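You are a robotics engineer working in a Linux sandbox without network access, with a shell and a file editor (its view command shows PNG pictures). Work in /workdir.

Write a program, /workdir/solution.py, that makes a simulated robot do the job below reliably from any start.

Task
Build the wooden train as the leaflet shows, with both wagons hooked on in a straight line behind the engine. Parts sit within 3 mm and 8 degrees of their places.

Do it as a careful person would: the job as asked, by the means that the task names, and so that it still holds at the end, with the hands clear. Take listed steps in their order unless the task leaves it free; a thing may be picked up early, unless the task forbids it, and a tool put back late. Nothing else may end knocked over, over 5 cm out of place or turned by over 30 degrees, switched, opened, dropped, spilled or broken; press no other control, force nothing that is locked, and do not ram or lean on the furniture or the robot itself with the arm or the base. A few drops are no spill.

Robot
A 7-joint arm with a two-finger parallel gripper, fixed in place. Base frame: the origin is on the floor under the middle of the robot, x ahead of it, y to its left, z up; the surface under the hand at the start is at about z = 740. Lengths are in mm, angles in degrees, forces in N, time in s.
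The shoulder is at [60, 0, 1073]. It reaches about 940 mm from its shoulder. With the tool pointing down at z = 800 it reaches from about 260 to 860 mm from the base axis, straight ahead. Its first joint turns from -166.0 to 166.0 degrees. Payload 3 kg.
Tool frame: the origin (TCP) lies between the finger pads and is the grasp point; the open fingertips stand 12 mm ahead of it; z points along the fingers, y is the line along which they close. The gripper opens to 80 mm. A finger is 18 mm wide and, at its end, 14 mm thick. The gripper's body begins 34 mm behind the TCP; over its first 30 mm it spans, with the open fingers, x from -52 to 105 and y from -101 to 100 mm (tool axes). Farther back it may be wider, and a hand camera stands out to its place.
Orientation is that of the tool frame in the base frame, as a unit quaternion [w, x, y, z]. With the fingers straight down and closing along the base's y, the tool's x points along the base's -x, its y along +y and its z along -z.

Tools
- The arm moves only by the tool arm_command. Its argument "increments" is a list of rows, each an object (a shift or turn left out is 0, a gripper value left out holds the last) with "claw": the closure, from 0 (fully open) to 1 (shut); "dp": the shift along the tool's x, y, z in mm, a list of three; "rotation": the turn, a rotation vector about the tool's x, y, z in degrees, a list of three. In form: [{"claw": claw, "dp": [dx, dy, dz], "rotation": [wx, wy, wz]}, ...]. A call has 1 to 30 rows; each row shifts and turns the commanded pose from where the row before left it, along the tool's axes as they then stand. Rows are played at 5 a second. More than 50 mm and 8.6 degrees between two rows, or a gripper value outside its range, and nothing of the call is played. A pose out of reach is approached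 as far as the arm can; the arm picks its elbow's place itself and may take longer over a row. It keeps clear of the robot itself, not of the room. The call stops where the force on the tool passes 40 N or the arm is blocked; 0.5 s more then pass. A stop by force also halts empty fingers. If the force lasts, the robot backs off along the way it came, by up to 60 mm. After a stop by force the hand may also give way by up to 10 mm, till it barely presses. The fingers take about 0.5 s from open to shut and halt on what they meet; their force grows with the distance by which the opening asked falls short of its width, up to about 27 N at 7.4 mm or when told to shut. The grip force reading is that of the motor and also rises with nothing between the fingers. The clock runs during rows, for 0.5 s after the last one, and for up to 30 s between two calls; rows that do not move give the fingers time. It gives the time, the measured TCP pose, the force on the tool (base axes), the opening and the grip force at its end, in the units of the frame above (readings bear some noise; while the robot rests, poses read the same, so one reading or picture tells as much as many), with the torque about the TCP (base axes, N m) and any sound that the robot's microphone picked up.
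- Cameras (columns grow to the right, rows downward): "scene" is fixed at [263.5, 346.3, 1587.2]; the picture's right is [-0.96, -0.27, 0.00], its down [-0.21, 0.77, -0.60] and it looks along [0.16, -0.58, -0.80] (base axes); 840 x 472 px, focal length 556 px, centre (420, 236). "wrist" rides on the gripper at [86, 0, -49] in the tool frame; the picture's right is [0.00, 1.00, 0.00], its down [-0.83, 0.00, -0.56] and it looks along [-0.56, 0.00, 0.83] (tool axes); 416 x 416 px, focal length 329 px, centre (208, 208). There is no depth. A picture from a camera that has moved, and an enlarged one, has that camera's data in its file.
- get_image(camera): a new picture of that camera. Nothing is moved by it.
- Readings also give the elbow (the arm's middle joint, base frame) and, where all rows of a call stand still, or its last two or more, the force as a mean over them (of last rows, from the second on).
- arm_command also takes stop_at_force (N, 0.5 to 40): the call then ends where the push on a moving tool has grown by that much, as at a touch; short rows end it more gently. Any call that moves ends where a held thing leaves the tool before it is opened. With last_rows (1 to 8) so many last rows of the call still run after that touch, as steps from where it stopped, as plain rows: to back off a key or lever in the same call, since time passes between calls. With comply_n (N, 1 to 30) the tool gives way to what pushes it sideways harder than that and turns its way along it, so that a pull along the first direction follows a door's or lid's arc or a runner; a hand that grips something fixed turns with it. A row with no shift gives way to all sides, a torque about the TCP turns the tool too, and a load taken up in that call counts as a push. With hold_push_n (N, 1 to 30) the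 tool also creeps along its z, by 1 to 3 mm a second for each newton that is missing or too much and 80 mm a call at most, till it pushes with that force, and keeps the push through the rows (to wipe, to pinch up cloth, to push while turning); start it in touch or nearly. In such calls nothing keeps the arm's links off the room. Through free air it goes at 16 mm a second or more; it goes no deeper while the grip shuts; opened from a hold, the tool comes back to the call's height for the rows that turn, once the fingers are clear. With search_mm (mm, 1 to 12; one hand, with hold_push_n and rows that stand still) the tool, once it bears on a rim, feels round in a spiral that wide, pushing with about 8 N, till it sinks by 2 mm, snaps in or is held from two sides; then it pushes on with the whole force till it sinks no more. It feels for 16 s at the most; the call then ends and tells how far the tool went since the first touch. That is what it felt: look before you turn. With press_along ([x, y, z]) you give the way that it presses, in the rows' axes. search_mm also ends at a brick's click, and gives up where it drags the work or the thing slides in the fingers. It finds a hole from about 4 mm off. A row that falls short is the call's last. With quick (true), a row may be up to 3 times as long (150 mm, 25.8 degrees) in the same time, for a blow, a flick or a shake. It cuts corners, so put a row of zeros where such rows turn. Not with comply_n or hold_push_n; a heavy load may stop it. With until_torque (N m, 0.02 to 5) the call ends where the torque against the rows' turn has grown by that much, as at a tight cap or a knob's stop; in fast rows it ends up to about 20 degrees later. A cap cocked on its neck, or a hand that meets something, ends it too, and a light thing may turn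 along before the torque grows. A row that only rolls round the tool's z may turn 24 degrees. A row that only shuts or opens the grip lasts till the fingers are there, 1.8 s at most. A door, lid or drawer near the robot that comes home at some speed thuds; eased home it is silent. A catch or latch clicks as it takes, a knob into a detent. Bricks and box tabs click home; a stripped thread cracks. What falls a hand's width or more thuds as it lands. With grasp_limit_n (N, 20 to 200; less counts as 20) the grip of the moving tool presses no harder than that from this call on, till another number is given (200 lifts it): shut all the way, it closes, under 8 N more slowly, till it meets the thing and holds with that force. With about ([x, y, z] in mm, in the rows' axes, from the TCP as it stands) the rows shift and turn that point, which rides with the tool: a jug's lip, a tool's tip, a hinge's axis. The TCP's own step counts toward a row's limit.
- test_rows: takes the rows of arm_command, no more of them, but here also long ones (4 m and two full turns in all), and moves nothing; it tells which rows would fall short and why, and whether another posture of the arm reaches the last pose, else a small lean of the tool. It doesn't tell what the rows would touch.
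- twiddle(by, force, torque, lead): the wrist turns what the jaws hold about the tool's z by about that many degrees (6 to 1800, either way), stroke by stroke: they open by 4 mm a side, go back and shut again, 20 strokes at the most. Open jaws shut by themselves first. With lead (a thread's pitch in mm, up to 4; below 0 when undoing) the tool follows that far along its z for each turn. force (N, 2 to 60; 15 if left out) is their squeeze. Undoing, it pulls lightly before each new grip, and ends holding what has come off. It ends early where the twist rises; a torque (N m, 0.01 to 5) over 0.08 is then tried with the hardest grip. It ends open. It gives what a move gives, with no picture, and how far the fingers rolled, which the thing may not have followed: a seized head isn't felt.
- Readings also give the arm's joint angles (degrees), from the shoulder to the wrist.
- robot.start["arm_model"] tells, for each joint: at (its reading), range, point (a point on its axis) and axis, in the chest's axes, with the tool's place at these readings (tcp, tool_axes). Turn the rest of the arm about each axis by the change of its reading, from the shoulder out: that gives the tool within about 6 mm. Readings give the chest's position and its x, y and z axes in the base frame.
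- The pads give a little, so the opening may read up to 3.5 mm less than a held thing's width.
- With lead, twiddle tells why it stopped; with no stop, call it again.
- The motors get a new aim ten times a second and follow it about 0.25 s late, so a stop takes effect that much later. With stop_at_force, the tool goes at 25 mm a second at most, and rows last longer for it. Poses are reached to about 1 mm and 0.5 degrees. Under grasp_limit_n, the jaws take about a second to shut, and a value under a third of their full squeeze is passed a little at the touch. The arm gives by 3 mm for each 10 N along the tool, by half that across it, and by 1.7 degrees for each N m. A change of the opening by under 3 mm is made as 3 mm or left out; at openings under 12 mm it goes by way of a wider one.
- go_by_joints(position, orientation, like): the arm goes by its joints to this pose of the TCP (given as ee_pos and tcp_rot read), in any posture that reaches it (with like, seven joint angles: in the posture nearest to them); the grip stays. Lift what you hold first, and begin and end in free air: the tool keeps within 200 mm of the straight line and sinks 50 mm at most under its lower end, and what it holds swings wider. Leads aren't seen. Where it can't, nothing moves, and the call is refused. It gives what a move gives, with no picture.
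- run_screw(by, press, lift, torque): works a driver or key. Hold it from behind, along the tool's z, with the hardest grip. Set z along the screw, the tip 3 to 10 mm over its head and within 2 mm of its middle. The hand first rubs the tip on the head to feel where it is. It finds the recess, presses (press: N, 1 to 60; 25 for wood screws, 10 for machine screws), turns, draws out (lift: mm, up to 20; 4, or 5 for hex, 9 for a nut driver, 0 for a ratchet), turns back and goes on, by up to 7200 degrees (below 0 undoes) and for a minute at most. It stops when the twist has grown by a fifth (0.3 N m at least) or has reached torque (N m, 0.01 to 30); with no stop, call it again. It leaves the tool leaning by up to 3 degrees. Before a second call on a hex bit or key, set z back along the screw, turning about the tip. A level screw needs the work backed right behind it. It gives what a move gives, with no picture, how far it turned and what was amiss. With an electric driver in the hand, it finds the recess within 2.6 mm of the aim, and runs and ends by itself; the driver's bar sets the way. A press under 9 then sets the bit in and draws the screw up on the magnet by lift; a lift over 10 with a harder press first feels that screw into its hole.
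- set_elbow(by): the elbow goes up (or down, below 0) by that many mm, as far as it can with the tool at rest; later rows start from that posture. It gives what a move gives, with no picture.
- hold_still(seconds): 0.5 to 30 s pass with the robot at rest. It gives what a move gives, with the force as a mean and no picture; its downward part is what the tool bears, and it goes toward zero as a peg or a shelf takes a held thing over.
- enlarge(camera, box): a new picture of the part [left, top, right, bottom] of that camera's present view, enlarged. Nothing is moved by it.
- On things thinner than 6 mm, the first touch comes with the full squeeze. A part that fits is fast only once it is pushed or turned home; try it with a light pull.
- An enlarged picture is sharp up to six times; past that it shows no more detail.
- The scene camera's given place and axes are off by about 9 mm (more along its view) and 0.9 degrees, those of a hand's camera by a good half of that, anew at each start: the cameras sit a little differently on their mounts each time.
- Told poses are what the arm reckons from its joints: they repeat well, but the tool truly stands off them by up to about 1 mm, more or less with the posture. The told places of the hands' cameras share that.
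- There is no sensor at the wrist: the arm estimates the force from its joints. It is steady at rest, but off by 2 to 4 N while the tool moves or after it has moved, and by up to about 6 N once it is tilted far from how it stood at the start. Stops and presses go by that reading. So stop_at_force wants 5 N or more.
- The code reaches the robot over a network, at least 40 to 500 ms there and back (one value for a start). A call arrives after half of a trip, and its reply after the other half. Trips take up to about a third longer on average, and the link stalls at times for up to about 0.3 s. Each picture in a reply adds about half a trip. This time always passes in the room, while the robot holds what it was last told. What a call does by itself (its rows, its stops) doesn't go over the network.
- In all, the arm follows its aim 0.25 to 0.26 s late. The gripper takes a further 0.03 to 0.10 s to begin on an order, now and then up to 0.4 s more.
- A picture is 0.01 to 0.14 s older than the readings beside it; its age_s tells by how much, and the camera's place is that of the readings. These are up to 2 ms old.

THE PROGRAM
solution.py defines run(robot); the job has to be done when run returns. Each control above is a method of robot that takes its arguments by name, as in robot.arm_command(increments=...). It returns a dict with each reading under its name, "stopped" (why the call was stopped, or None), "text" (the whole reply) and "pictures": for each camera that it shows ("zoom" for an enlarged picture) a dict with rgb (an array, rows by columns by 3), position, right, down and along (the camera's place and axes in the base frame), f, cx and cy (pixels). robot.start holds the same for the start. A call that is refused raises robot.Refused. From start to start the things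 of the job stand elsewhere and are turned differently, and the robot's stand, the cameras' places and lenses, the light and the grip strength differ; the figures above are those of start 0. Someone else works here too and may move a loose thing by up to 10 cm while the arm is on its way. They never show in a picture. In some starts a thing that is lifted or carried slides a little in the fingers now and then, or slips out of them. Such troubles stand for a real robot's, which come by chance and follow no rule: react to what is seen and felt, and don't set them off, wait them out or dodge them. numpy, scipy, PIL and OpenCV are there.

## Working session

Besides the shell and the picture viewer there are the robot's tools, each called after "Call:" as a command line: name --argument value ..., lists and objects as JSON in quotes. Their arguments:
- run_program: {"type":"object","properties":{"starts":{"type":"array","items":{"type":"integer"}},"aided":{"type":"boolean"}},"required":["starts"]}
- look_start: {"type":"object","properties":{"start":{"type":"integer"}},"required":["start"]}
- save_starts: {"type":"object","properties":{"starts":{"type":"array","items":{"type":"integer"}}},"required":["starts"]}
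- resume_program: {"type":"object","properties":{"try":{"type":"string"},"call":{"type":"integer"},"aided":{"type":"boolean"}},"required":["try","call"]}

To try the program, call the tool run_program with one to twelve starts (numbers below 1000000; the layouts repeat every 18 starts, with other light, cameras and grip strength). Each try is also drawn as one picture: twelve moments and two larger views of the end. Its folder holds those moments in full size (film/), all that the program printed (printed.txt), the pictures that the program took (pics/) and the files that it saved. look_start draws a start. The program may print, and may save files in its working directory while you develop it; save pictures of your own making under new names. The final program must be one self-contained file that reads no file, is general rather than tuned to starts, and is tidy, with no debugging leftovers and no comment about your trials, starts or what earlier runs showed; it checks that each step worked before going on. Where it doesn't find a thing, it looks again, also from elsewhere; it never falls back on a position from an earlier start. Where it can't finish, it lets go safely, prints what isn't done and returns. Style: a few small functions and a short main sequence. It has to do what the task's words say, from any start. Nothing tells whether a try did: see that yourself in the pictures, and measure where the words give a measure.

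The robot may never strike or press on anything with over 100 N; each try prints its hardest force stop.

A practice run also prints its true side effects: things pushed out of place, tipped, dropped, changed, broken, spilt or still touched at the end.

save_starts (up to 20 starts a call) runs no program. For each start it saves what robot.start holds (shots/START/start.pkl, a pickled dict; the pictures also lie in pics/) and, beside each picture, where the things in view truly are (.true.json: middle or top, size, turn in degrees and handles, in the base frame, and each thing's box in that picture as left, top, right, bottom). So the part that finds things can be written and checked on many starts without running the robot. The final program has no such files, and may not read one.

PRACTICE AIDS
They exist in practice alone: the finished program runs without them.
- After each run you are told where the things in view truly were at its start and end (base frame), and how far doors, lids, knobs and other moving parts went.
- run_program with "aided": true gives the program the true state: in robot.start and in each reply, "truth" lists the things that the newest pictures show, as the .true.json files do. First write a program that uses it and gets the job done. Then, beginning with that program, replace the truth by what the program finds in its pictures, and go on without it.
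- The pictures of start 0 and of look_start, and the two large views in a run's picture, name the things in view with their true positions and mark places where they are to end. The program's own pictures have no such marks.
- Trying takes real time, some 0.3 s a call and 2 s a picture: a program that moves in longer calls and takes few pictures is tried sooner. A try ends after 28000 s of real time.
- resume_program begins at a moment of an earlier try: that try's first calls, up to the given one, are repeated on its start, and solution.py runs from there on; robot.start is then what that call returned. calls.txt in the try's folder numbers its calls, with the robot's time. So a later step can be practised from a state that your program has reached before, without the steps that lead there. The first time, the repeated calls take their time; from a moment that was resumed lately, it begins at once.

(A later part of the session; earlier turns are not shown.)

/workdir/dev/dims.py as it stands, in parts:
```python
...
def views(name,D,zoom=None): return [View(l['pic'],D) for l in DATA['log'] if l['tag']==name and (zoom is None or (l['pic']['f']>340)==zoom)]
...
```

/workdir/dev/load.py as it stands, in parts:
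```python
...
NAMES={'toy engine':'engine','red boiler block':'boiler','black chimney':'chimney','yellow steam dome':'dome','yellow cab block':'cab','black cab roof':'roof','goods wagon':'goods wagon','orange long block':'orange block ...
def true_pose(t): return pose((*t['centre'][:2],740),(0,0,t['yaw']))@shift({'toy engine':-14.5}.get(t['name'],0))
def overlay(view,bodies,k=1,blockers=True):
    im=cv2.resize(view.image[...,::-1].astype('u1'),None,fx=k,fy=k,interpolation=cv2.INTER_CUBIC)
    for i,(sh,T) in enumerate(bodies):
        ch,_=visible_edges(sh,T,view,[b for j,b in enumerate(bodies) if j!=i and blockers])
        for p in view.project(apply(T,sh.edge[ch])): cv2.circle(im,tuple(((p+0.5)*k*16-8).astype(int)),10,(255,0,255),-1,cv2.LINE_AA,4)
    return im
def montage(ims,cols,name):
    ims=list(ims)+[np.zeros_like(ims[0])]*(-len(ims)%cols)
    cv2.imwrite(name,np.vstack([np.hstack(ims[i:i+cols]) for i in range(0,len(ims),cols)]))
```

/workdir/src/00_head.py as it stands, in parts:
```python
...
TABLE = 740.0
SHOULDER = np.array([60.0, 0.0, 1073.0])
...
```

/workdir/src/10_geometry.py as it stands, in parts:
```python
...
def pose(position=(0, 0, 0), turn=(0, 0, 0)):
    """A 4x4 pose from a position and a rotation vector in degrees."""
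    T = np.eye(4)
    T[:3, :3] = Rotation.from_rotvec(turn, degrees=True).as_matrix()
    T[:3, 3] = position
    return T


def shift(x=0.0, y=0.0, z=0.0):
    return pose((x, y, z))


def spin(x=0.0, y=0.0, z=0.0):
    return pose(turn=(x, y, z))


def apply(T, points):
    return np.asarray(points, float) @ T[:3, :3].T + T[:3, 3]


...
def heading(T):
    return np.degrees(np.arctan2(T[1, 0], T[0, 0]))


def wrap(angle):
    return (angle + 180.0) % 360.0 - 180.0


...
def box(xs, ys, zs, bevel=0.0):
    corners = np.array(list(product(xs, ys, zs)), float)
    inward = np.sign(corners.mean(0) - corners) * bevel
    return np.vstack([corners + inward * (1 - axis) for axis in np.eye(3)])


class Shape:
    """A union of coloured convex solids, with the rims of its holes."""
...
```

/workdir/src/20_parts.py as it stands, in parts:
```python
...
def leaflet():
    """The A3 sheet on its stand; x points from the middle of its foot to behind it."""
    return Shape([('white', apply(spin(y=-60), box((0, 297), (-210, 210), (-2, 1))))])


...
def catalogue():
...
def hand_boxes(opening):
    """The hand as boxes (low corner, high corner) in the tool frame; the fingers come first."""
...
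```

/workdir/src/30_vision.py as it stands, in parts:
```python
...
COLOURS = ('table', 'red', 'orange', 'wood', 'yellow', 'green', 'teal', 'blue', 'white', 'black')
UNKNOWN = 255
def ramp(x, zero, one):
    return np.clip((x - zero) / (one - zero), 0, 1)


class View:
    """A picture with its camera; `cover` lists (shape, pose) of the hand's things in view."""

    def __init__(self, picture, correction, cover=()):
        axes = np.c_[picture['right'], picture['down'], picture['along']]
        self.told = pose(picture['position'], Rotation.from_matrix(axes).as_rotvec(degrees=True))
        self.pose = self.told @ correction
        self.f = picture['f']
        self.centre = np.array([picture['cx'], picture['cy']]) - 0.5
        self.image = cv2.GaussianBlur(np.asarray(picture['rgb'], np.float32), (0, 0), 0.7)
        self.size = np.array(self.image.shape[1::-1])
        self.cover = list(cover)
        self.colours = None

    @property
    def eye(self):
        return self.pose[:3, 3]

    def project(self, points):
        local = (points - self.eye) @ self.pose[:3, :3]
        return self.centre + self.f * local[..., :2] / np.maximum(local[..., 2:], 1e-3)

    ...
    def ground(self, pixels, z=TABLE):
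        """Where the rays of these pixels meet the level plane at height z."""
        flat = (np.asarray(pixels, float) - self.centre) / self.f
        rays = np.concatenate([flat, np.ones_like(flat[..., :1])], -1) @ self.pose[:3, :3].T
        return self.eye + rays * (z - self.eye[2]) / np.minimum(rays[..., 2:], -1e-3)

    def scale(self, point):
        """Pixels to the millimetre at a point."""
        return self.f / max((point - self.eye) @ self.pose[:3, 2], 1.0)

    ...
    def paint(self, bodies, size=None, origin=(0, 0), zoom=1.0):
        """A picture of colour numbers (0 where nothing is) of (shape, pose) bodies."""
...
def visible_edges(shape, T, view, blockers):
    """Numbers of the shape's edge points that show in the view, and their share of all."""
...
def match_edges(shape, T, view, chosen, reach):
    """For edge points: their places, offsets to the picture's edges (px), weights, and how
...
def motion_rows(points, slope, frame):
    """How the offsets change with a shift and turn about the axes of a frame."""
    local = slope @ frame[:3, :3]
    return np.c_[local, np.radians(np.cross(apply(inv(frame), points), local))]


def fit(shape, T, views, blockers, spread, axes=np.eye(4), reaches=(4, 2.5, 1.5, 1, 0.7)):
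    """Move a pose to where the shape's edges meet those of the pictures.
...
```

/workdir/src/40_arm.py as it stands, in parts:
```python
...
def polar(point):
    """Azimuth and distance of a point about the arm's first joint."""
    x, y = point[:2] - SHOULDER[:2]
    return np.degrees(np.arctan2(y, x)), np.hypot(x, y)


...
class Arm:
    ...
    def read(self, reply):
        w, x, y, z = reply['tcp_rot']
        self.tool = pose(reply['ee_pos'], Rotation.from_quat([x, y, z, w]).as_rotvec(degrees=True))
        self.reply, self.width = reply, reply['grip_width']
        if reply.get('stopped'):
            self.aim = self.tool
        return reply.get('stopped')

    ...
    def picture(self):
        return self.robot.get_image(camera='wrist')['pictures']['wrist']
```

View /workdir/dev/a.png

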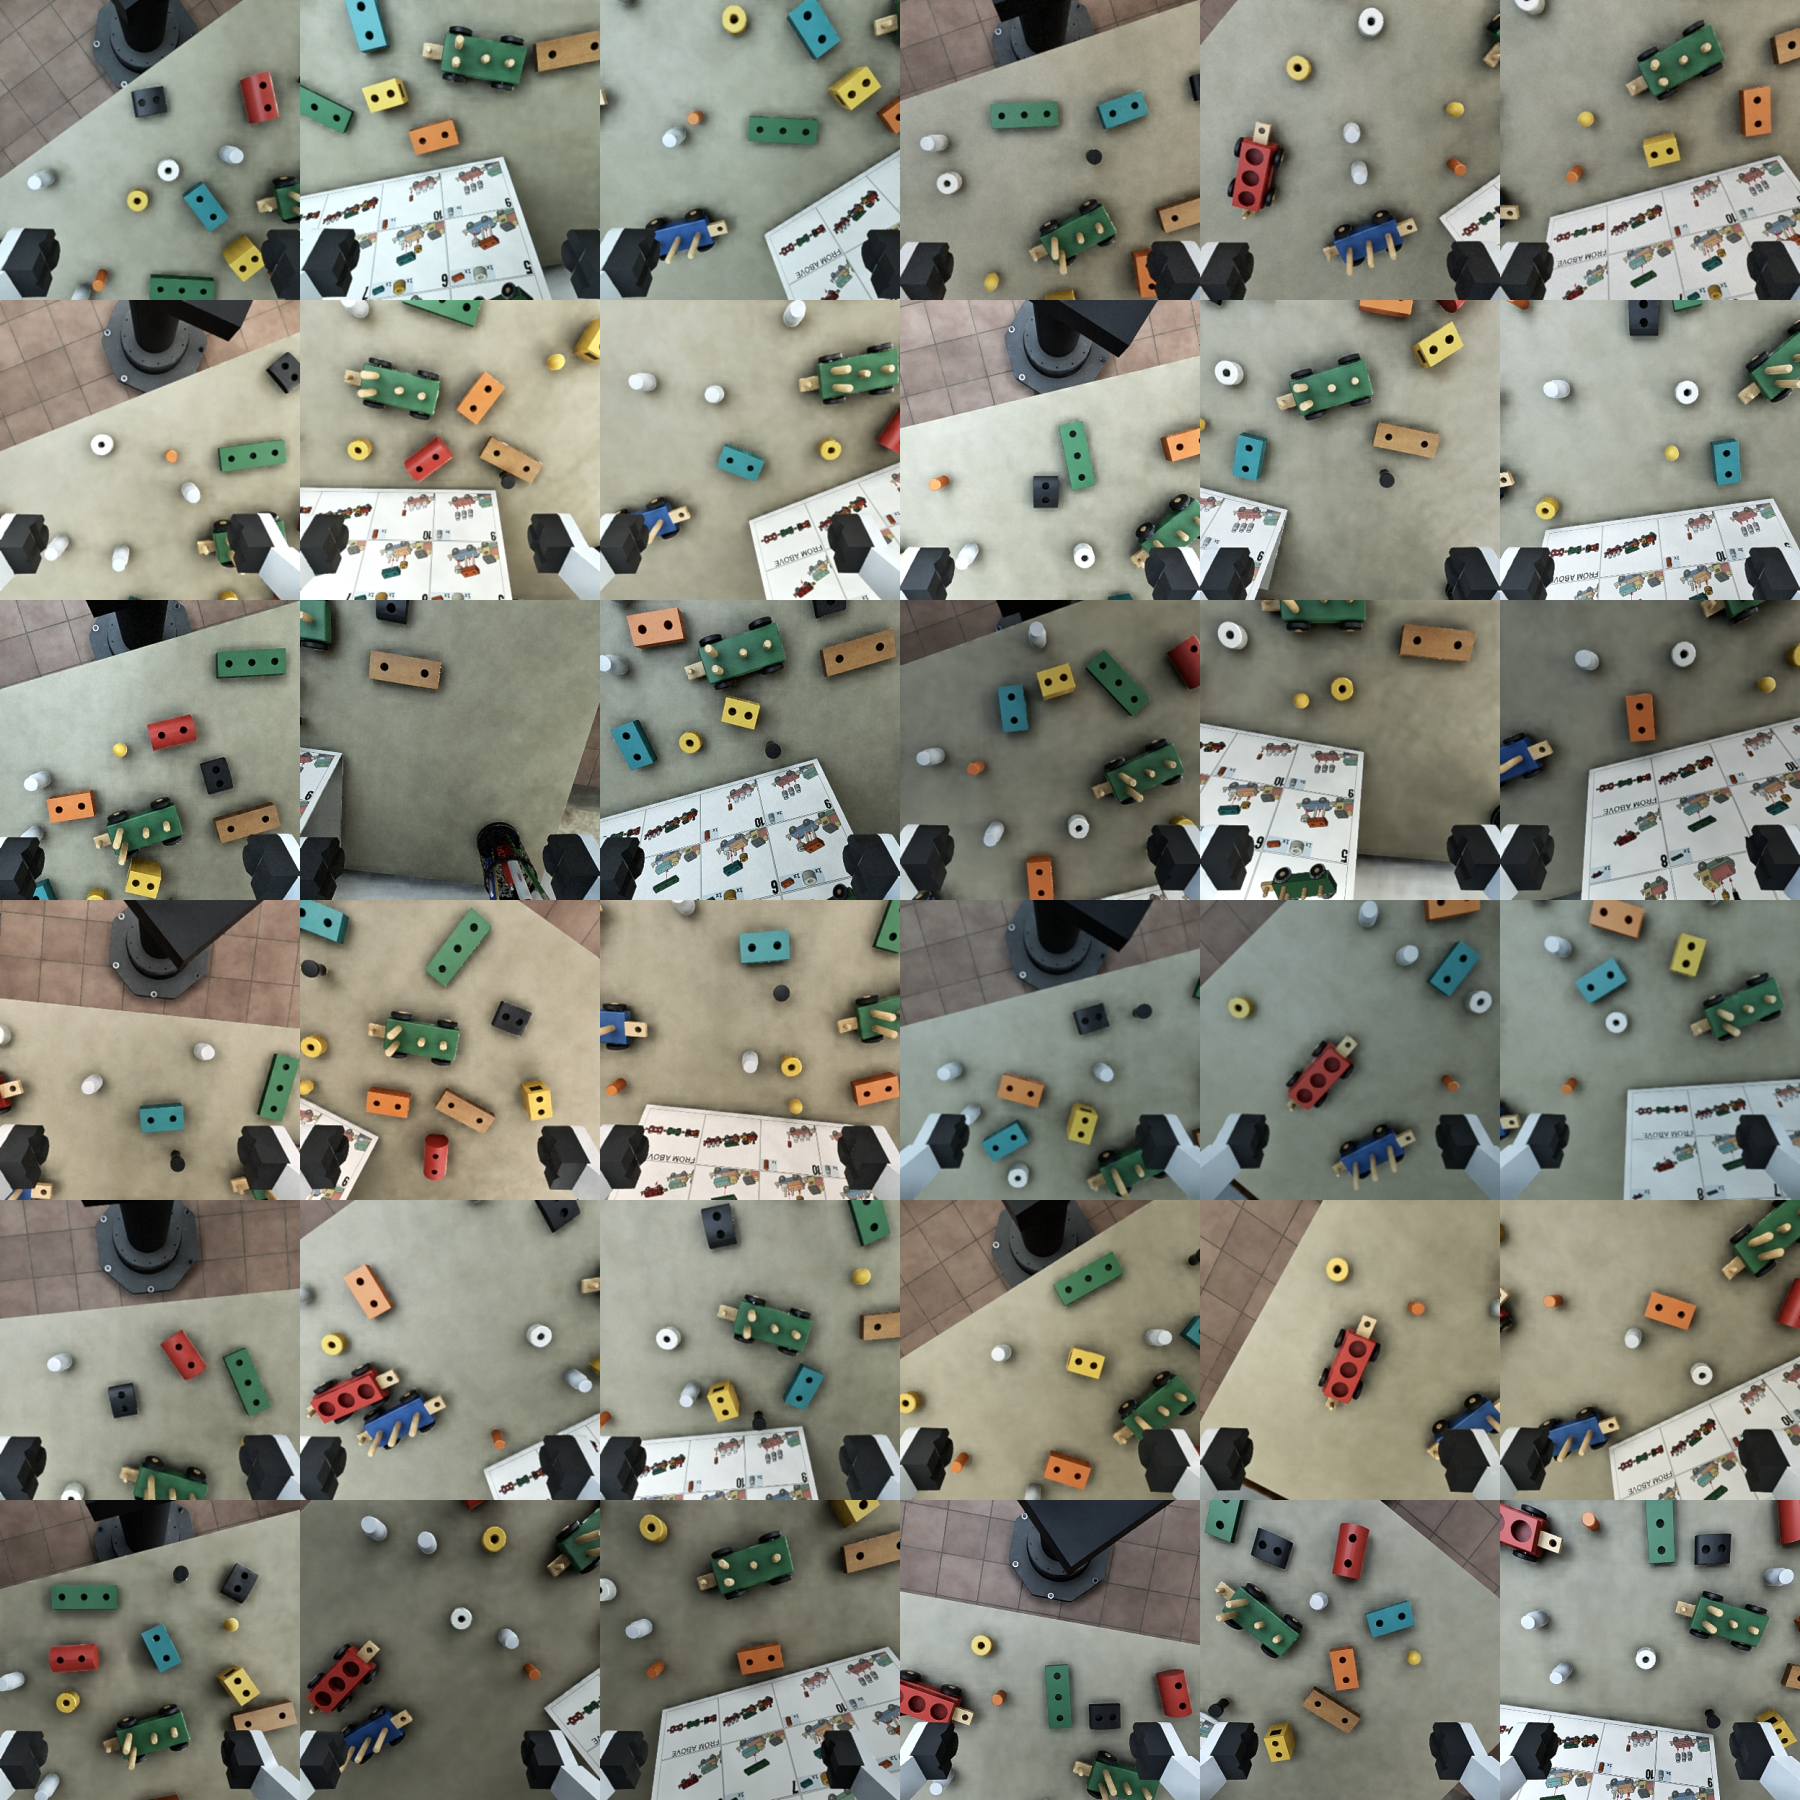

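```bash
cd /workdir; python3 - <<'EOF'
s=open('src/30_vision.py').read()
s=s.replace('''class View:
    """A picture with its camera; `cover` lists (shape, pose) of the hand's things in view."""

    def __init__(self, picture, correction, cover=()):
''','''def tones(rgb):
    """Two logarithmic colour differences and the brightness of each pixel."""
    logs = np.log(cv2.GaussianBlur(np.asarray(rgb, np.float32), (0, 0), 1.0) + 8)
    r, g, b = cv2.split(logs)
    return cv2.merge([r - (g + b) / 2, 0.866 * (g - b), logs.max(2)])


def commonest_tint(pictures):
    """The colour that fills most of these pictures: that of the table."""
    tints = np.vstack([tones(p['rgb'])[::4, ::4, :2].reshape(-1, 2) for p in pictures])
    counts, xs, ys = np.histogram2d(*tints.T, bins=150, range=[(-1.5, 1.5)] * 2)
    i, j = np.unravel_index(cv2.GaussianBlur(counts, (0, 0), 2).argmax(), counts.shape)
    return np.array([xs[i], ys[j]]) + 0.01


def table_tone(tone, tint):
    """The table's tone all over a picture, carried on smoothly behind the things on it."""
    small = tone[4::8, 4::8]
    smooth = norm(small - cv2.blur(tone, (9, 9))[4::8, 4::8], axis=2) < 0.04
    field = np.r_[tint, np.median(small[..., 2])]
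    for widths in ((0.08, 0.08, 1.0), (0.05, 0.05, 0.5), (0.04, 0.04, 0.3), (0.03, 0.03, 0.2)):
        weight = smooth * np.exp(-np.sum(((small - field) / widths) ** 2, 2) / 2) + 1e-9
        weighted = np.dstack([small * weight[..., None], weight])
        mixed = cv2.GaussianBlur(weighted, (0, 0), 5) + 0.15 * weighted.mean((0, 1))
        field = mixed[..., :3] / mixed[..., 3:]
    return cv2.resize(field.astype(np.float32), tone.shape[1::-1])


def colour_maps(rgb, tint):
    """For each of COLOURS, how well each pixel matches it (0 to 1)."""
    tone = tones(rgb)
    x, y, level = cv2.split(tone - table_tone(tone, tint))
    strength, hue = cv2.cartToPolar(x, y, angleInDegrees=True)
    bluish = -0.7 * (x + y)

    def band(low, high, least, soft=8):
        off = np.abs(wrap(hue - (low + high) / 2)) - (high - low) / 2
        return ramp(off, soft, 0) * ramp(strength, 0.6 * least, least)

    pale = ramp(strength, 0.55, 0.4)
    white = np.maximum(ramp(bluish, 0.04, 0.09) * ramp(level, -0.6, -0.35), ramp(level, 0.15, 0.3))
    dark = np.maximum(ramp(level, -0.6, -0.9), ramp(bluish, 0.03, 0.08) * ramp(level, -0.2, -0.45))
    maps = {'table': ramp(strength, 0.12, 0.06) * ramp(np.abs(level + 0.3), 0.7, 0.5),
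            'red': band(-20, 10, 0.45), 'orange': band(16, 34, 0.45), 'wood': band(20, 50, 0.25),
            'yellow': band(42, 70, 0.35, 6), 'green': band(135, 176, 0.25),
            'teal': band(182, 203, 0.4), 'blue': band(203, 235, 0.6),
            'white': white * pale * ramp(bluish, -0.08, -0.02), 'black': dark * pale}
    return np.stack([maps[colour] for colour in COLOURS]).astype(np.float32)


class View:
    """A picture with its camera; `cover` lists (shape, pose) of the hand's things in view."""

    def __init__(self, picture, correction=np.eye(4), cover=(), tint=None):
''').replace("        self.colours = None\n","        self.colours = None if tint is None else colour_maps(picture['rgb'], tint)\n")
open('src/30_vision.py','w').write(s)
EOF
cat >> dev/load.py <<'EOF'
PAL=np.array([(128,128,128),(0,0,255),(0,128,255),(100,170,220),(0,255,255),(0,200,0),(200,200,0),(255,0,0),(255,255,255),(0,0,0)],'f4')
def show_colours(v):
    c=v.colours.copy(); c[3]*=0.9; c[0]*=0.9
    k=c.argmax(0); m=c.max(0)[...,None]
    return (PAL[k]*m+(1-m)*np.array([160,60,160])).astype('u1')
def survey_data(n): return pickle.load(open(f'/workdir/runs/008_start{n}/data.pkl','rb'))
EOF
python3 -c "
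exec(open('dev/load.py').read())
ims=[]
for n in [0,1,2,3,4,5,6,7,9,10,11,12]:
    d=survey_data(n); P=[e['pic'] for e in d['log']]; tint=commonest_tint(P); t=time.time()
    ims+=[cv2.resize(show_colours(View(P[i],tint=tint)),(300,300),interpolation=cv2.INTER_AREA) for i in (2,6,7)]
    print(tint.round(2),round((time.time()-t)/3,3),end=' ')
montage(ims,6,'dev/a.png')
"
```

```text
[-0.01  0.07] 0.038 [0.07 0.09] 0.032 [0.07 0.09] 0.031 [0.01 0.05] 0.033 [0.01 0.07] 0.031 [0.05 0.09] 0.032 [0.13 0.13] 0.032 [-0.03  0.05] 0.031 [0.05 0.09] 0.032 [0.13 0.15] 0.034 [0.07 0.11] 0.032 [0.01 0.05] 0.031 
```

View /workdir/dev/a.png

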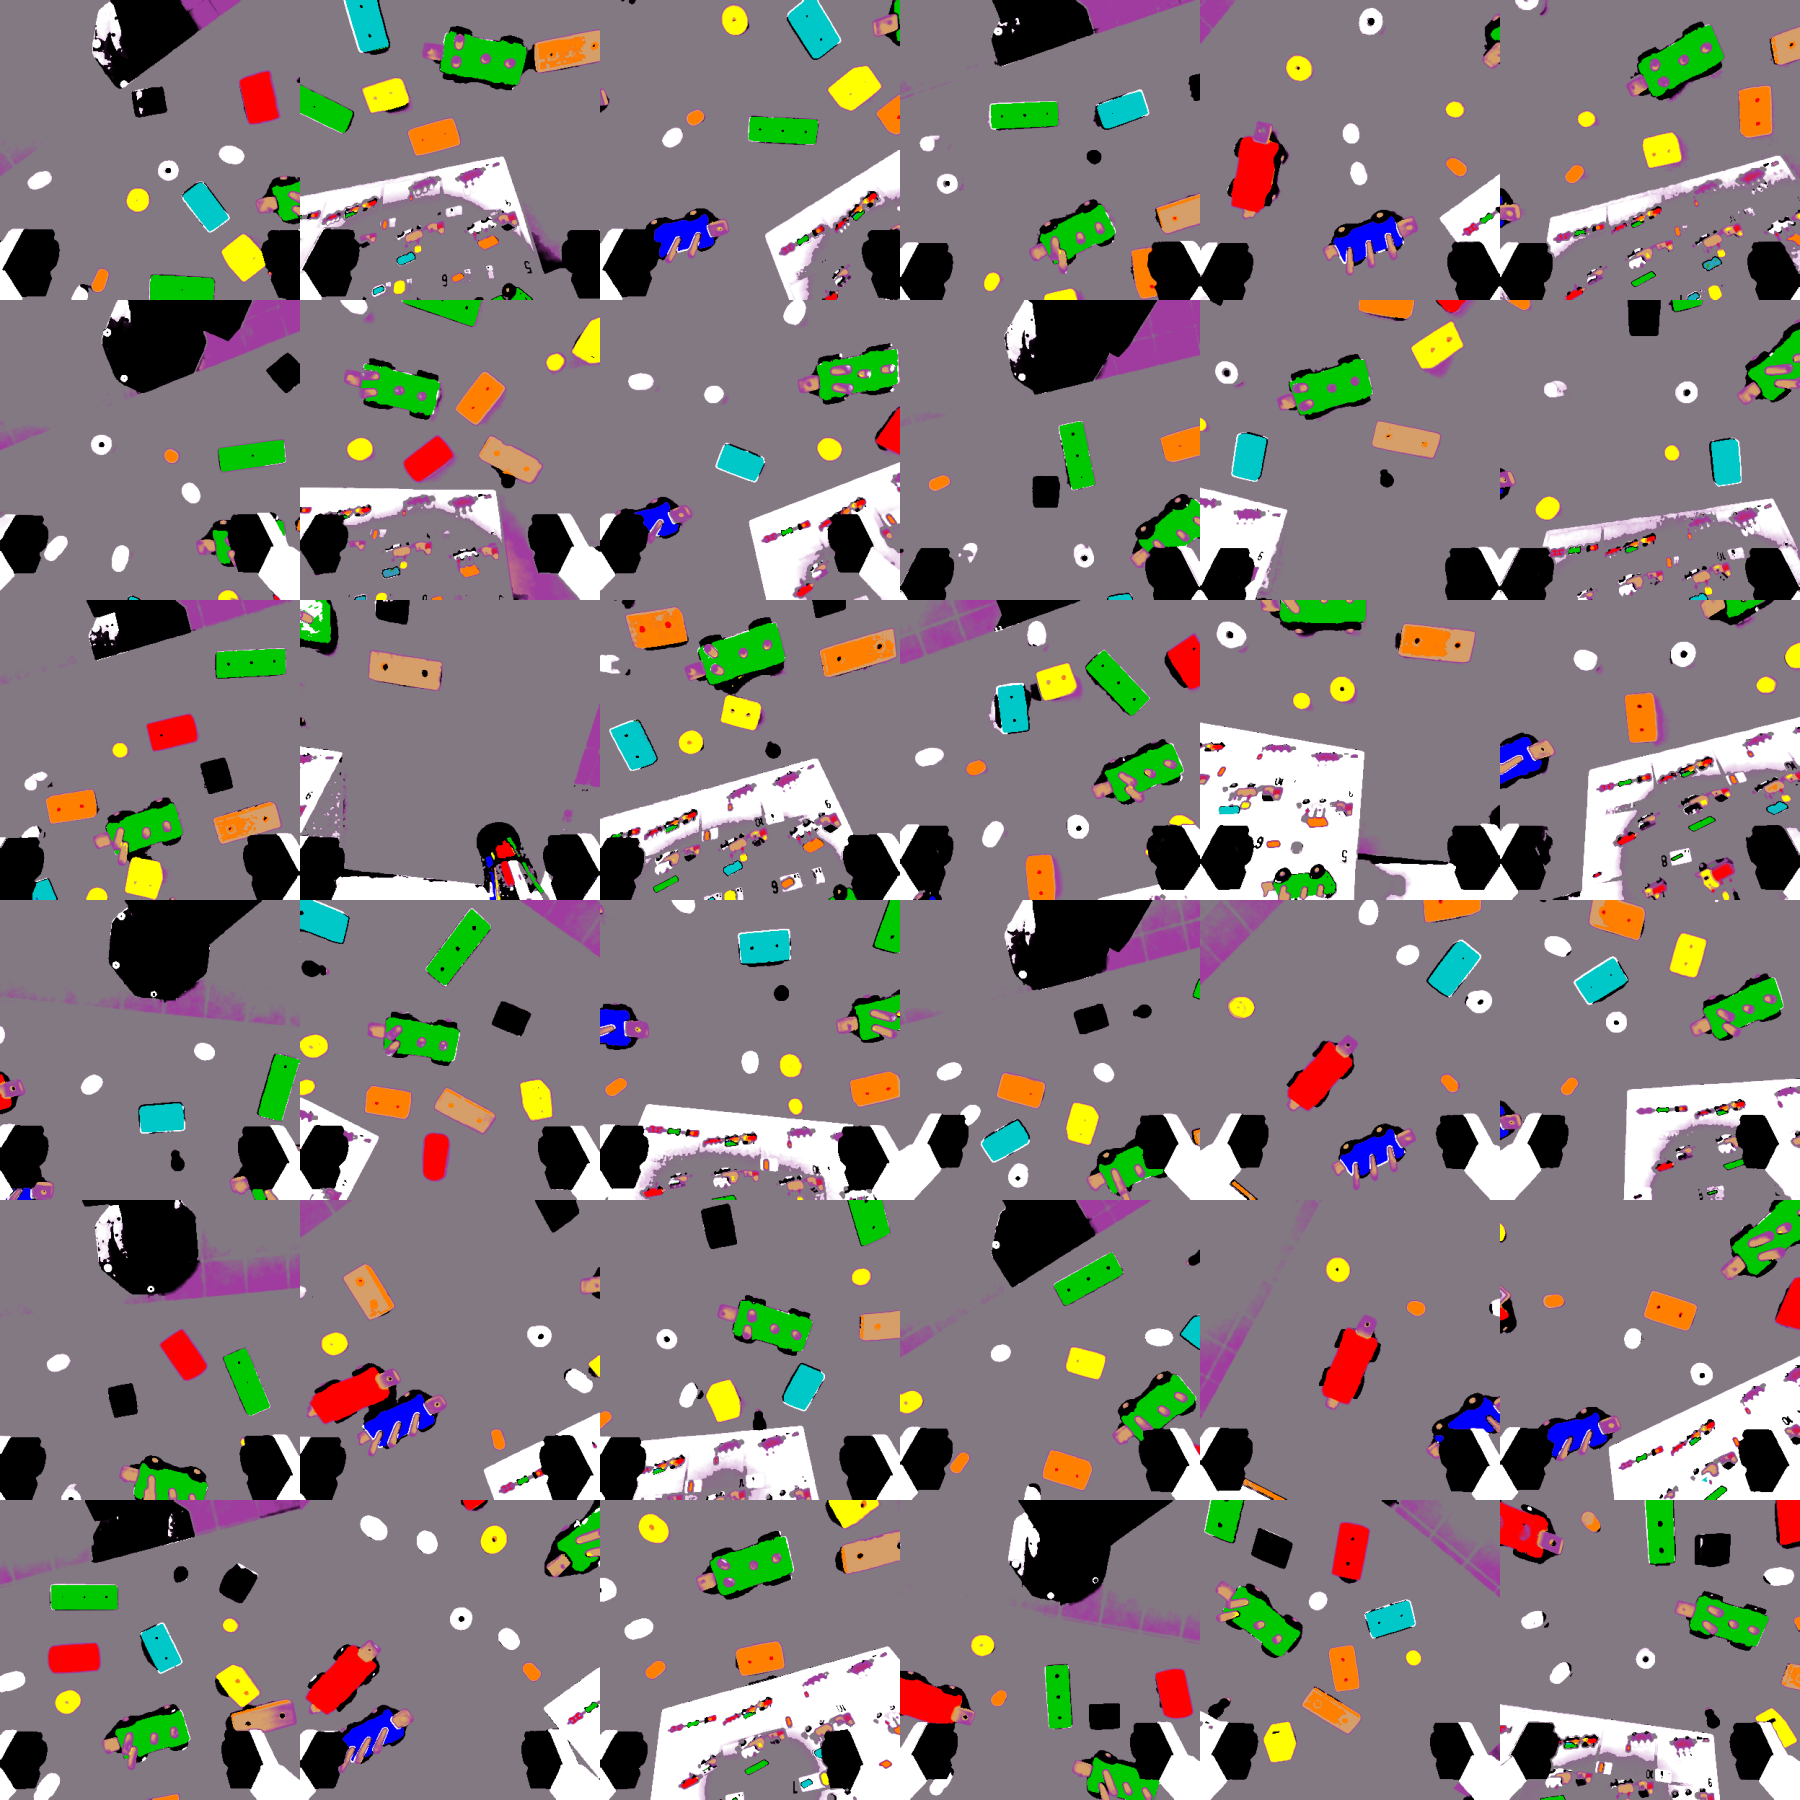

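```bash
cd /workdir; python3 - <<'EOF'
s=open('src/30_vision.py').read()
a=s.index('def table_tone'); b=s.index('def colour_maps')
s=s[:a]+'''def table_tone(tone, tint):
    """The table's tone all over a picture, carried on smoothly behind the things on it."""
    small = tone[4::8, 4::8]
    smooth = norm(small - cv2.blur(tone, (9, 9))[4::8, 4::8], axis=2) < 0.04

    def likeness(reference, *widths):
        return smooth * np.exp(-np.sum(((small - reference) / widths) ** 2, 2) / 2) + 1e-12

    mean = np.r_[tint, 0]
    for widths in ((0.03, 0.03, 99), (0.03, 0.03, 0.5), (0.03, 0.03, 0.3)):
        mean = np.average(small.reshape(-1, 3), 0, likeness(mean, *widths).ravel())
    field, gate = mean, likeness(mean, 0.04, 0.04, 0.3) > 0.1
    for _ in range(2):
        weight = gate * likeness(field, 0.04, 0.04, 0.25)
        mixed = cv2.GaussianBlur(np.dstack([small * weight[..., None], weight]), (0, 0), 5)
        field = (mixed[..., :3] + 0.05 * mean) / (mixed[..., 3:] + 0.05)
    return cv2.resize(field.astype(np.float32), tone.shape[1::-1])


'''+s[b:]
s=s.replace("'wood': band(20, 50, 0.25)","'wood': band(20, 50, 0.17)")
open('src/30_vision.py','w').write(s)
EOF
python3 -c "
exec(open('dev/load.py').read())
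ims=[]
for n in [0,1,2,3,4,5,6,7,9,10,11,12]:
    d=survey_data(n); P=[e['pic'] for e in d['log']]; tint=commonest_tint(P); t=time.time()
    ims+=[cv2.resize(show_colours(View(P[i],tint=tint)),(200,200),interpolation=cv2.INTER_AREA) for i in (0,2,5,7)]
montage(ims,8,'dev/a.png')
"
```

```text
(no output)
```

View /workdir/dev/a.png

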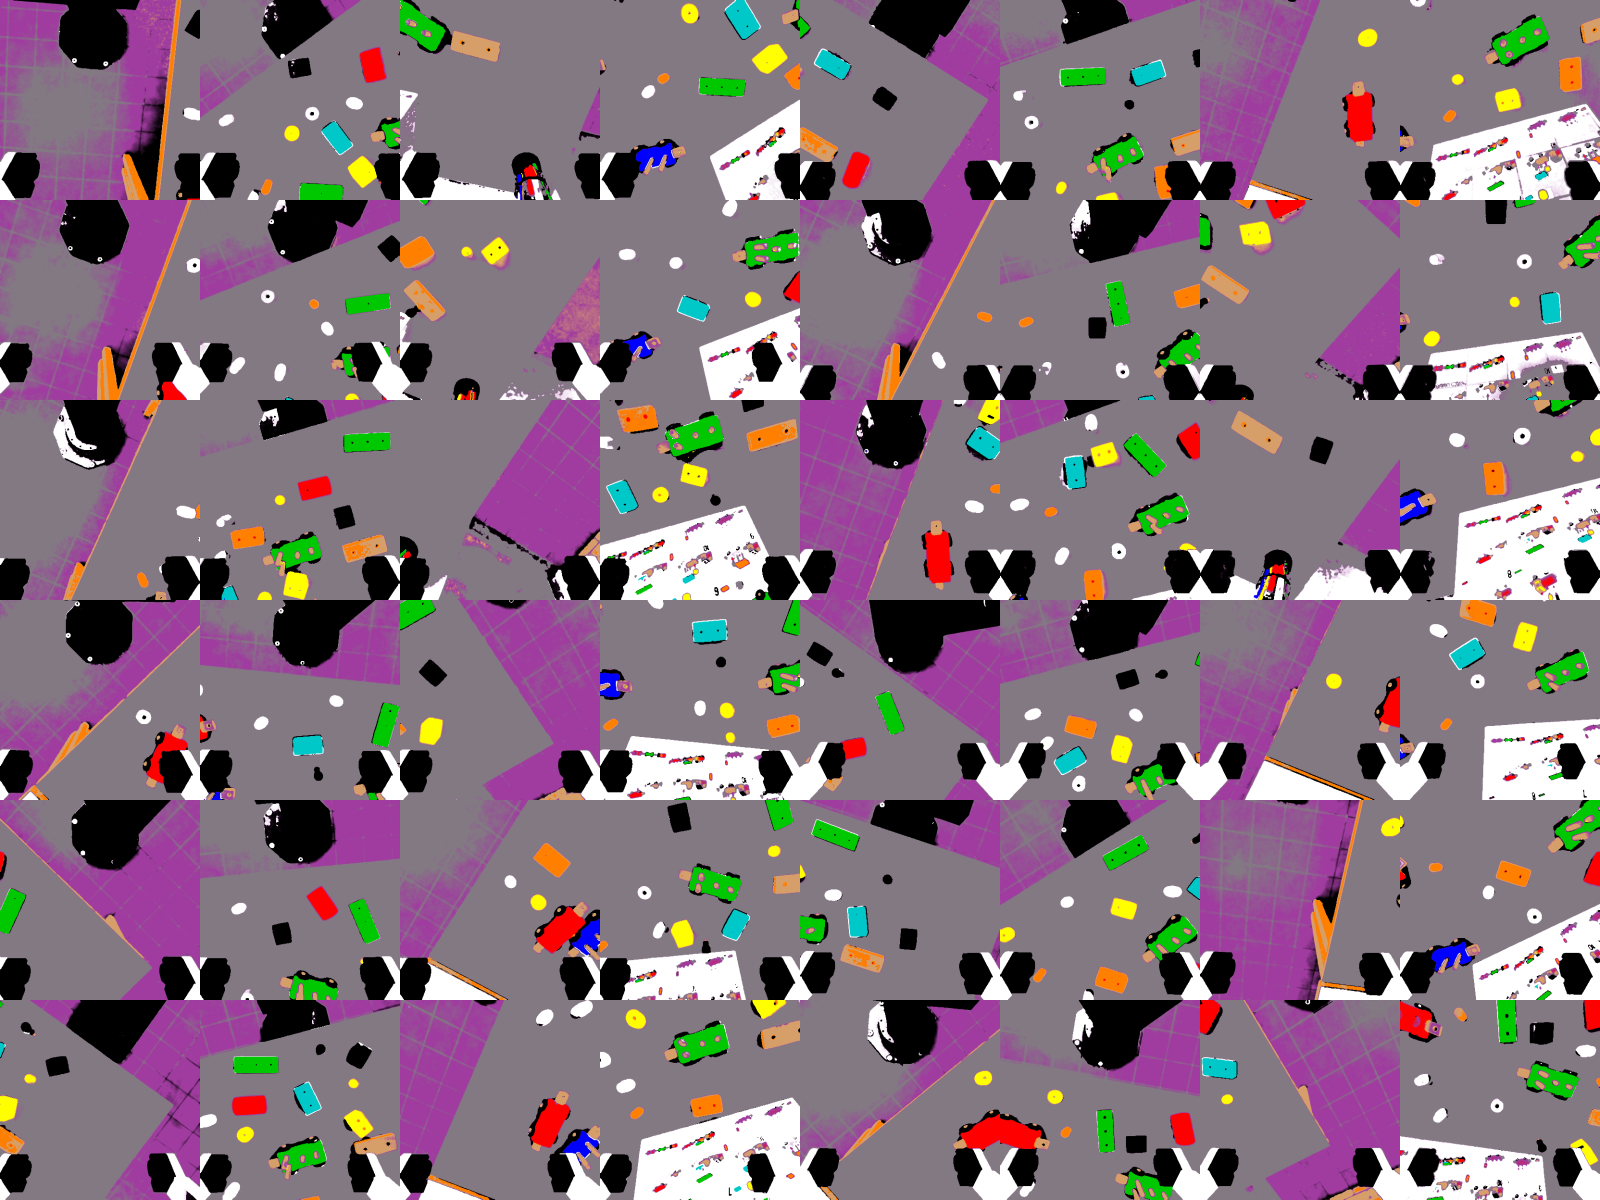

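```bash
cd /workdir; cat > src/35_find.py <<'EOF'


def calibrate(shape, T, views, blockers):
    """Fit a thing on the table and the camera's true place on the hand to several views.

    Returns the thing's pose and the correction that turns told camera poses into true ones.
    """
    correction = inv(views[0].told) @ views[0].pose
    for reach in (12, 8, 5, 3, 2, 1.5, 1, 0.7, 0.7):
        normal, right = np.diag(1 / np.square([5, 5, 1e-3, 1e-3, 1e-3, 5] + [5] * 3 + [1] * 3)), 0
        for view in views:
            chosen, _ = visible_edges(shape, T, view, blockers)
            if len(chosen) >= 12:
                pixels = max(2.0, reach * view.scale(T[:3, 3]))
                points, offset, strength, slope = match_edges(shape, T, view, chosen, pixels)
                rows = np.c_[motion_rows(points, slope, T), -motion_rows(points, slope, view.pose)]
                weight = strength / (1 + (2.5 * offset / pixels) ** 2) ** 2
                normal, right = normal + rows.T @ (rows * weight[:, None]), right + rows.T @ (weight * offset)
        change = np.linalg.solve(normal, right + np.zeros(12))
        T, correction = T @ pose(change[:3], change[3:6]), correction @ pose(change[6:9], change[9:])
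        for view in views:
            view.pose = view.told @ correction
    return T, correction


# ---------------------------------------------------------------- finding things by colour

def open_pixels(view, blockers):
    """Where neither the hand nor one of the blockers is in the picture."""
    hidden = cv2.dilate(view.paint(view.cover), np.ones((7, 7))) | view.paint(blockers)
    return cv2.dilate(hidden, np.ones((3, 3))) == 0


def window(view, shape, T, spare):
    """Corner and size of a square of the picture round a thing, with `spare` mm to each side."""
    middle = apply(T, shape.centre)
    half = int(min(1.2 * (shape.radius + spare) * view.scale(middle), view.size.max())) + 4
    return view.project(middle).round().astype(int) - half, 2 * half


def crop(image, corner, size):
    """A square of an image, zero where it lies outside."""
    return cv2.warpAffine(image.astype(np.float32), np.float32(np.c_[np.eye(2), -corner]), (size, size))


def overlap(colour, shape, T, view, free):
    """How well a thing's outline and colours match the picture, and how much of it shows."""
    corner, size = window(view, shape, T, 5)
    if np.any(corner > view.size) or np.any(corner + size < 0):
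        return 0.0, 0.0
    painted, free = view.paint([(shape, T)], (size, size), corner), crop(free, corner, size) > 0
    own = crop(view.colours[COLOURS.index(colour)], corner, size)
    depth = cv2.distanceTransform(np.uint8(painted == 0), cv2.DIST_L2, 3)
    halo = (depth > 2) & (depth < 3 + 0.3 * np.count_nonzero(painted) ** 0.5) & free
    hits, area = 0.0, 0
    for number in np.setdiff1d(painted, (0, UNKNOWN)):
        patch = (painted == number) & free
        hits += crop(view.colours[number], corner, size)[patch].sum()
        area += patch.sum()
    shows = np.count_nonzero(painted[free]) / max(np.count_nonzero(painted), 1)
    return hits / max(area + own[halo].sum(), 1), shows


def guesses(kind, rest, view, free):
    """Rough poses of a kind of thing on the blobs of its colour; `rest` is the way it lies."""
    own = view.colours[COLOURS.index(kind.colour)] * free
    solid = cv2.morphologyEx(np.uint8(own > 0.5), cv2.MORPH_OPEN, np.ones((4, 4)))
    _, _, stats, middles = cv2.connectedComponentsWithStats(solid)
    centre, number = apply(rest, kind.shape.centre), COLOURS.index(kind.colour)
    turn = kind.turn if rest[2, 2] > 0.9 else 360
    for area, middle in zip(stats[1:, cv2.CC_STAT_AREA], middles[1:]):
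        foot = view.ground(middle, TABLE + centre[2]) - (0, 0, centre[2])
        poses = [pose(foot, (0, 0, yaw)) @ shift(*-centre[:2]) @ rest
                 for yaw in range(0, max(turn, 1), 12)]
        corner, size = window(view, kind.shape, poses[0], 0)
        expected = np.sum(view.paint([(kind.shape, poses[0])], (size, size), corner) == number)
        if not 0.35 * expected < area < 4 * expected or polar(foot)[1] > 1100:
            continue
        slack, found = size // 4, []
        patch = crop(2 * own - free, corner - slack, size + 2 * slack)
        for T in poses:
            template = np.float32(view.paint([(kind.shape, T)], (size, size), corner) == number)
            _, merit, _, at = cv2.minMaxLoc(cv2.matchTemplate(patch, template, cv2.TM_CCORR))
            there = view.ground(middle + at - slack, TABLE + centre[2]) - foot
            found.append((merit, shift(*there[:2]) @ T))
        best = int(np.argmax([merit for merit, _ in found]))
        for i in (best, best - len(found) // 2) if turn == 360 else (best,):
            if found[i][0] > 0.25 * expected:
                yield found[i][1]


def likeness(colour, shape, T, views, frees, blockers):
    """How well edges and colours agree with a pose (0 to 1), and how many views' worth show it."""
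    total, shown = 0.0, 1e-6
    for view, free in zip(views, frees):
        match, shows = overlap(colour, shape, T, view, free)
        if shows > 0.3:
            support = fit(shape, T, [view], blockers, flat(2, 1), reaches=(2.5, 1.2))[1]
            total, shown = total + shows ** 2 * (match + support) / 2, shown + shows ** 2
    return total / shown, shown


def flat(slide, turn):
    """The spread of a thing that rests on the table."""
    return slide, slide, 0.01, 0.01, 0.01, turn


def find(kind, views, blockers, rests=(np.eye(4),)):
    """Poses at which a kind of thing shows in the views, with their likeness, the best first."""
    frees, found = [open_pixels(view, blockers) for view in views], []
    for rest, (view, free) in product(rests, zip(views, frees)):
        for T in guesses(kind, rest, view, free):
            if any(score > 0.75 and norm(T[:3, 3] - other[:3, 3]) < 15 for score, other in found):
                continue
            T, support, _ = fit(kind.shape, T, [view], blockers, flat(5, 6), reaches=(5, 3, 2))
            if support > 0.5 and overlap(kind.colour, kind.shape, T, view, free)[0] > 0.4:
                score, shown = likeness(kind.colour, kind.shape, T, views, frees, blockers)
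                found.append((score * min(1, 0.5 + shown), T))
    return sorted(found, key=lambda entry: -entry[0])


def find_leaflet(shape, views):
    """The pose at which the sheet's foot and sides best part white from other colours."""
    inner = [(15, y) for y in np.linspace(-190, 190, 11)]
    outer = [(-15, y) for _, y in inner]
    for side, up in product((-1, 1), (30, 70, 110, 150, 190)):
        inner, outer = inner + [(up, side * 197)], outer + [(up, side * 225)]
    probes = apply(spin(y=-60), np.c_[inner + outer, np.zeros(2 * len(inner))]).clip(min=(-99, -999, 0))
    whites = [np.where(open_pixels(view, []), cv2.blur(view.colours[COLOURS.index('white')], (9, 9)), np.nan)
              for view in views]
    middle = np.median([polar(view.eye)[0] for view in views])
    grid = np.array(list(product(np.arange(-50, 51, 2.5) + middle, range(450, 950, 20), range(-60, 61, 5))))
    for _ in range(2):
        places = SHOULDER[0] + grid[:, 1] * np.exp(1j * np.radians(grid[:, 0]))
        turned = places[:, None] + np.exp(1j * np.radians(grid[:, :1] + grid[:, 2:])) * (probes[:, :2] @ (1, 1j))
        points = np.dstack([turned.real, turned.imag, np.broadcast_to(TABLE + probes[:, 2], turned.shape)])
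        merit = 0
        for view, white in zip(views, whites):
            pixels = view.project(points).astype(np.float32)
            seen = cv2.remap(white.astype(np.float32), pixels, None, cv2.INTER_NEAREST, borderValue=np.nan)
            merit += np.nansum(seen[:, :len(inner)] - seen[:, len(inner):] - 0.3, 1)
        best = merit.argmax()
        T = pose((places[best].real, places[best].imag, TABLE), (0, 0, grid[best, 0] + grid[best, 2]))
        grid = grid[best] + np.array(list(product(np.linspace(-1, 1, 9), repeat=3))) * (2.5, 20, 5)
    return fit(shape, T, views, [], flat(10, 3), reaches=(12, 8, 5, 4))[:2]
EOF
cat > dev/t_find.py <<'EOF'
exec(open('/workdir/dev/load.py').read())
K=catalogue(); LEAF=leaflet()
def cover(tool,opening,grow=0):
    return [(Shape([('black',box(*(b+[[-grow],[grow]]).T)) for b in hand_boxes(opening)[:4]]),tool)]
FING=cover(np.eye(4),80,5)[0][0]
ims=[]
for n in map(int,sys.argv[1:]):
    d=survey_data(n); P=[e['pic'] for e in d['log']]; tint=commonest_tint(P)
    V=[View(e['pic'],cover=[(FING,e['tool'])],tint=tint) for e in d['log']]
    truth=json.load(open(f'shots/{n}/pics/000_scene.true.json'))['things']
    t0=time.time(); T,sup=find_leaflet(LEAF,V); B=[(LEAF,T)]; out=[f'{n}: leaf {sup:.2f} {time.time()-t0:.1f}s']
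    for name,k in K.items():
        for rep in range(3 if name=='churn' else 1):
            F=find(k,V,B)
            if not F: out.append(f'{name} NONE'); continue
            s,T=F[0]; B.append((k.shape,T))
            tt=[true_pose(t) for t in truth if NAMES.get(t['name'])==name]
            e=min([norm(x[:2,3]-T[:2,3]) for x in tt],default=0); a=wrap((heading(T)-heading(tt[0]))*360/k.turn)*k.turn/360 if tt and k.turn else 0
            o=[f[0] for f in F if norm(f[1][:2,3]-T[:2,3])>25 and not (name=='churn' and rep<2)]
            out.append(f"{name[:6]} {s:.2f}"+(f"/{o[0]:.2f}" if o else '')+(f" ERR{e:.0f},{a:.0f}" if e>14 or abs(a)>4 else ''))
    print(' | '.join(out),f'{time.time()-t0:.0f}s',flush=True)
    ims+=[overlay(V[i],B) for i in (2,6,7,8)]
    pickle.dump([T for s,T in B],open(f'dev/found{n}.pkl','wb'))
montage(ims,4,'dev/a.png' if sys.argv[1]=='0' else 'dev/b.png')
EOF
export OMP_NUM_THREADS=1; python3 dev/t_find.py 0 1 2 & python3 dev/t_find.py 3 4 5; wait
```

```text
3: leaf 1.00 0.4s | engine 0.73 | goods  0.79 ERR9,179 | milk w 0.87 | plank 0.86 | boiler 0.88 | orange 0.77 | teal b 0.97 | spare  0.82/0.23 | cab 0.76 | roof 0.81/0.52 | white  0.82 | yellow 0.64 | churn 0.92 | churn 0.84 | churn 0.80 | chimne 0.91/0.68 | dome 0.97 | lamp 0.91 3s
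0: leaf 0.68 0.4s | engine 0.68 | goods  0.52 ERR4,172 | milk w 0.81 | plank 0.82 | boiler 0.70 | orange 0.72/0.54 | teal b 0.66 | spare  0.77 | cab 0.69 | roof 0.60 | white  0.59/0.23 | yellow 0.61 | churn 0.62 | churn 0.62 | churn 0.61 | chimne 0.63 | dome 0.70 | lamp 0.65 4s
1: leaf 0.74 0.3s | engine 0.78 | goods  0.82 | milk w 0.73 | plank 0.93 | boiler 0.79 | orange 0.85/0.54 | teal b 0.94 | spare  0.79 | cab 0.93 | roof 0.95 | white  0.77/0.64 | yellow 0.87 | churn 0.92 | churn 0.89 | churn 0.86 | chimne 0.88 | dome 0.83 | lamp 0.96/0.29 3s
4: leaf 0.83 0.3s | engine 0.67 | goods wagon NONE | milk w 0.75 | plank 0.74 | boiler 0.73 | orange 0.75/0.45 | teal b 0.76 | spare  0.68 | cab 0.78 | roof 0.77 | white  0.87 | yellow 0.73 | churn 0.66 | churn 0.66 | churn 0.65 | chimne 0.93/0.63 | dome 0.66 | lamp 0.73/0.40 4s
2: leaf 0.98 0.4s | engine 0.65 | goods wagon NONE | milk w 0.67 | plank 0.73 | boiler 0.87 | orange 0.75 | teal b 0.89 | spare  0.84 | cab 0.74 | roof 0.76/0.62 | white  0.61/0.47 | yellow 0.81 | churn 0.79 | churn 0.77 | churn 0.75 | chimne 0.65/0.52 | dome 0.81 | lamp 0.80/0.55 3s
5: leaf 0.90 0.4s | engine 0.74 | goods  0.75 | milk w 0.69 | plank 0.71 | boiler 0.76 | orange 0.93/0.56 | teal b 0.67 | spare  0.82/0.45 | cab 0.73 | roof 0.96/0.61 | white  0.78 | yellow 0.89 | churn 0.80 | churn 0.69 | churn 0.60 | chimne 0.73/0.43 | dome 0.88 | lamp 0.82 4s
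```

```bash
cd /workdir; python3 - <<'EOF'
s=open('src/35_find.py').read()
s=s.replace('''        match, shows = overlap(colour, shape, T, view, free)
        if shows > 0.3:
            support = fit(shape, T, [view], blockers, flat(2, 1), reaches=(2.5, 1.2))[1]
''','''        if overlap(colour, shape, T, view, free)[1] > 0.3:
            near, support, _ = fit(shape, T, [view], blockers, flat(2, 1), reaches=(4, 2.5, 1.2))
            match, shows = overlap(colour, shape, near, view, free)
''')
open('src/35_find.py','w').write(s)
EOF
python3 -c "
exec(open('dev/load.py').read())
ims=[]
for n in [0,2,3,4]:
    d=survey_data(n)
    ims+=[cv2.resize(np.asarray(d['log'][i]['pic']['rgb'])[...,::-1].copy(),(300,300),interpolation=cv2.INTER_AREA) for i in range(5,10)]
montage(ims,5,'dev/a.png')
"
```

```text
(no output)
```

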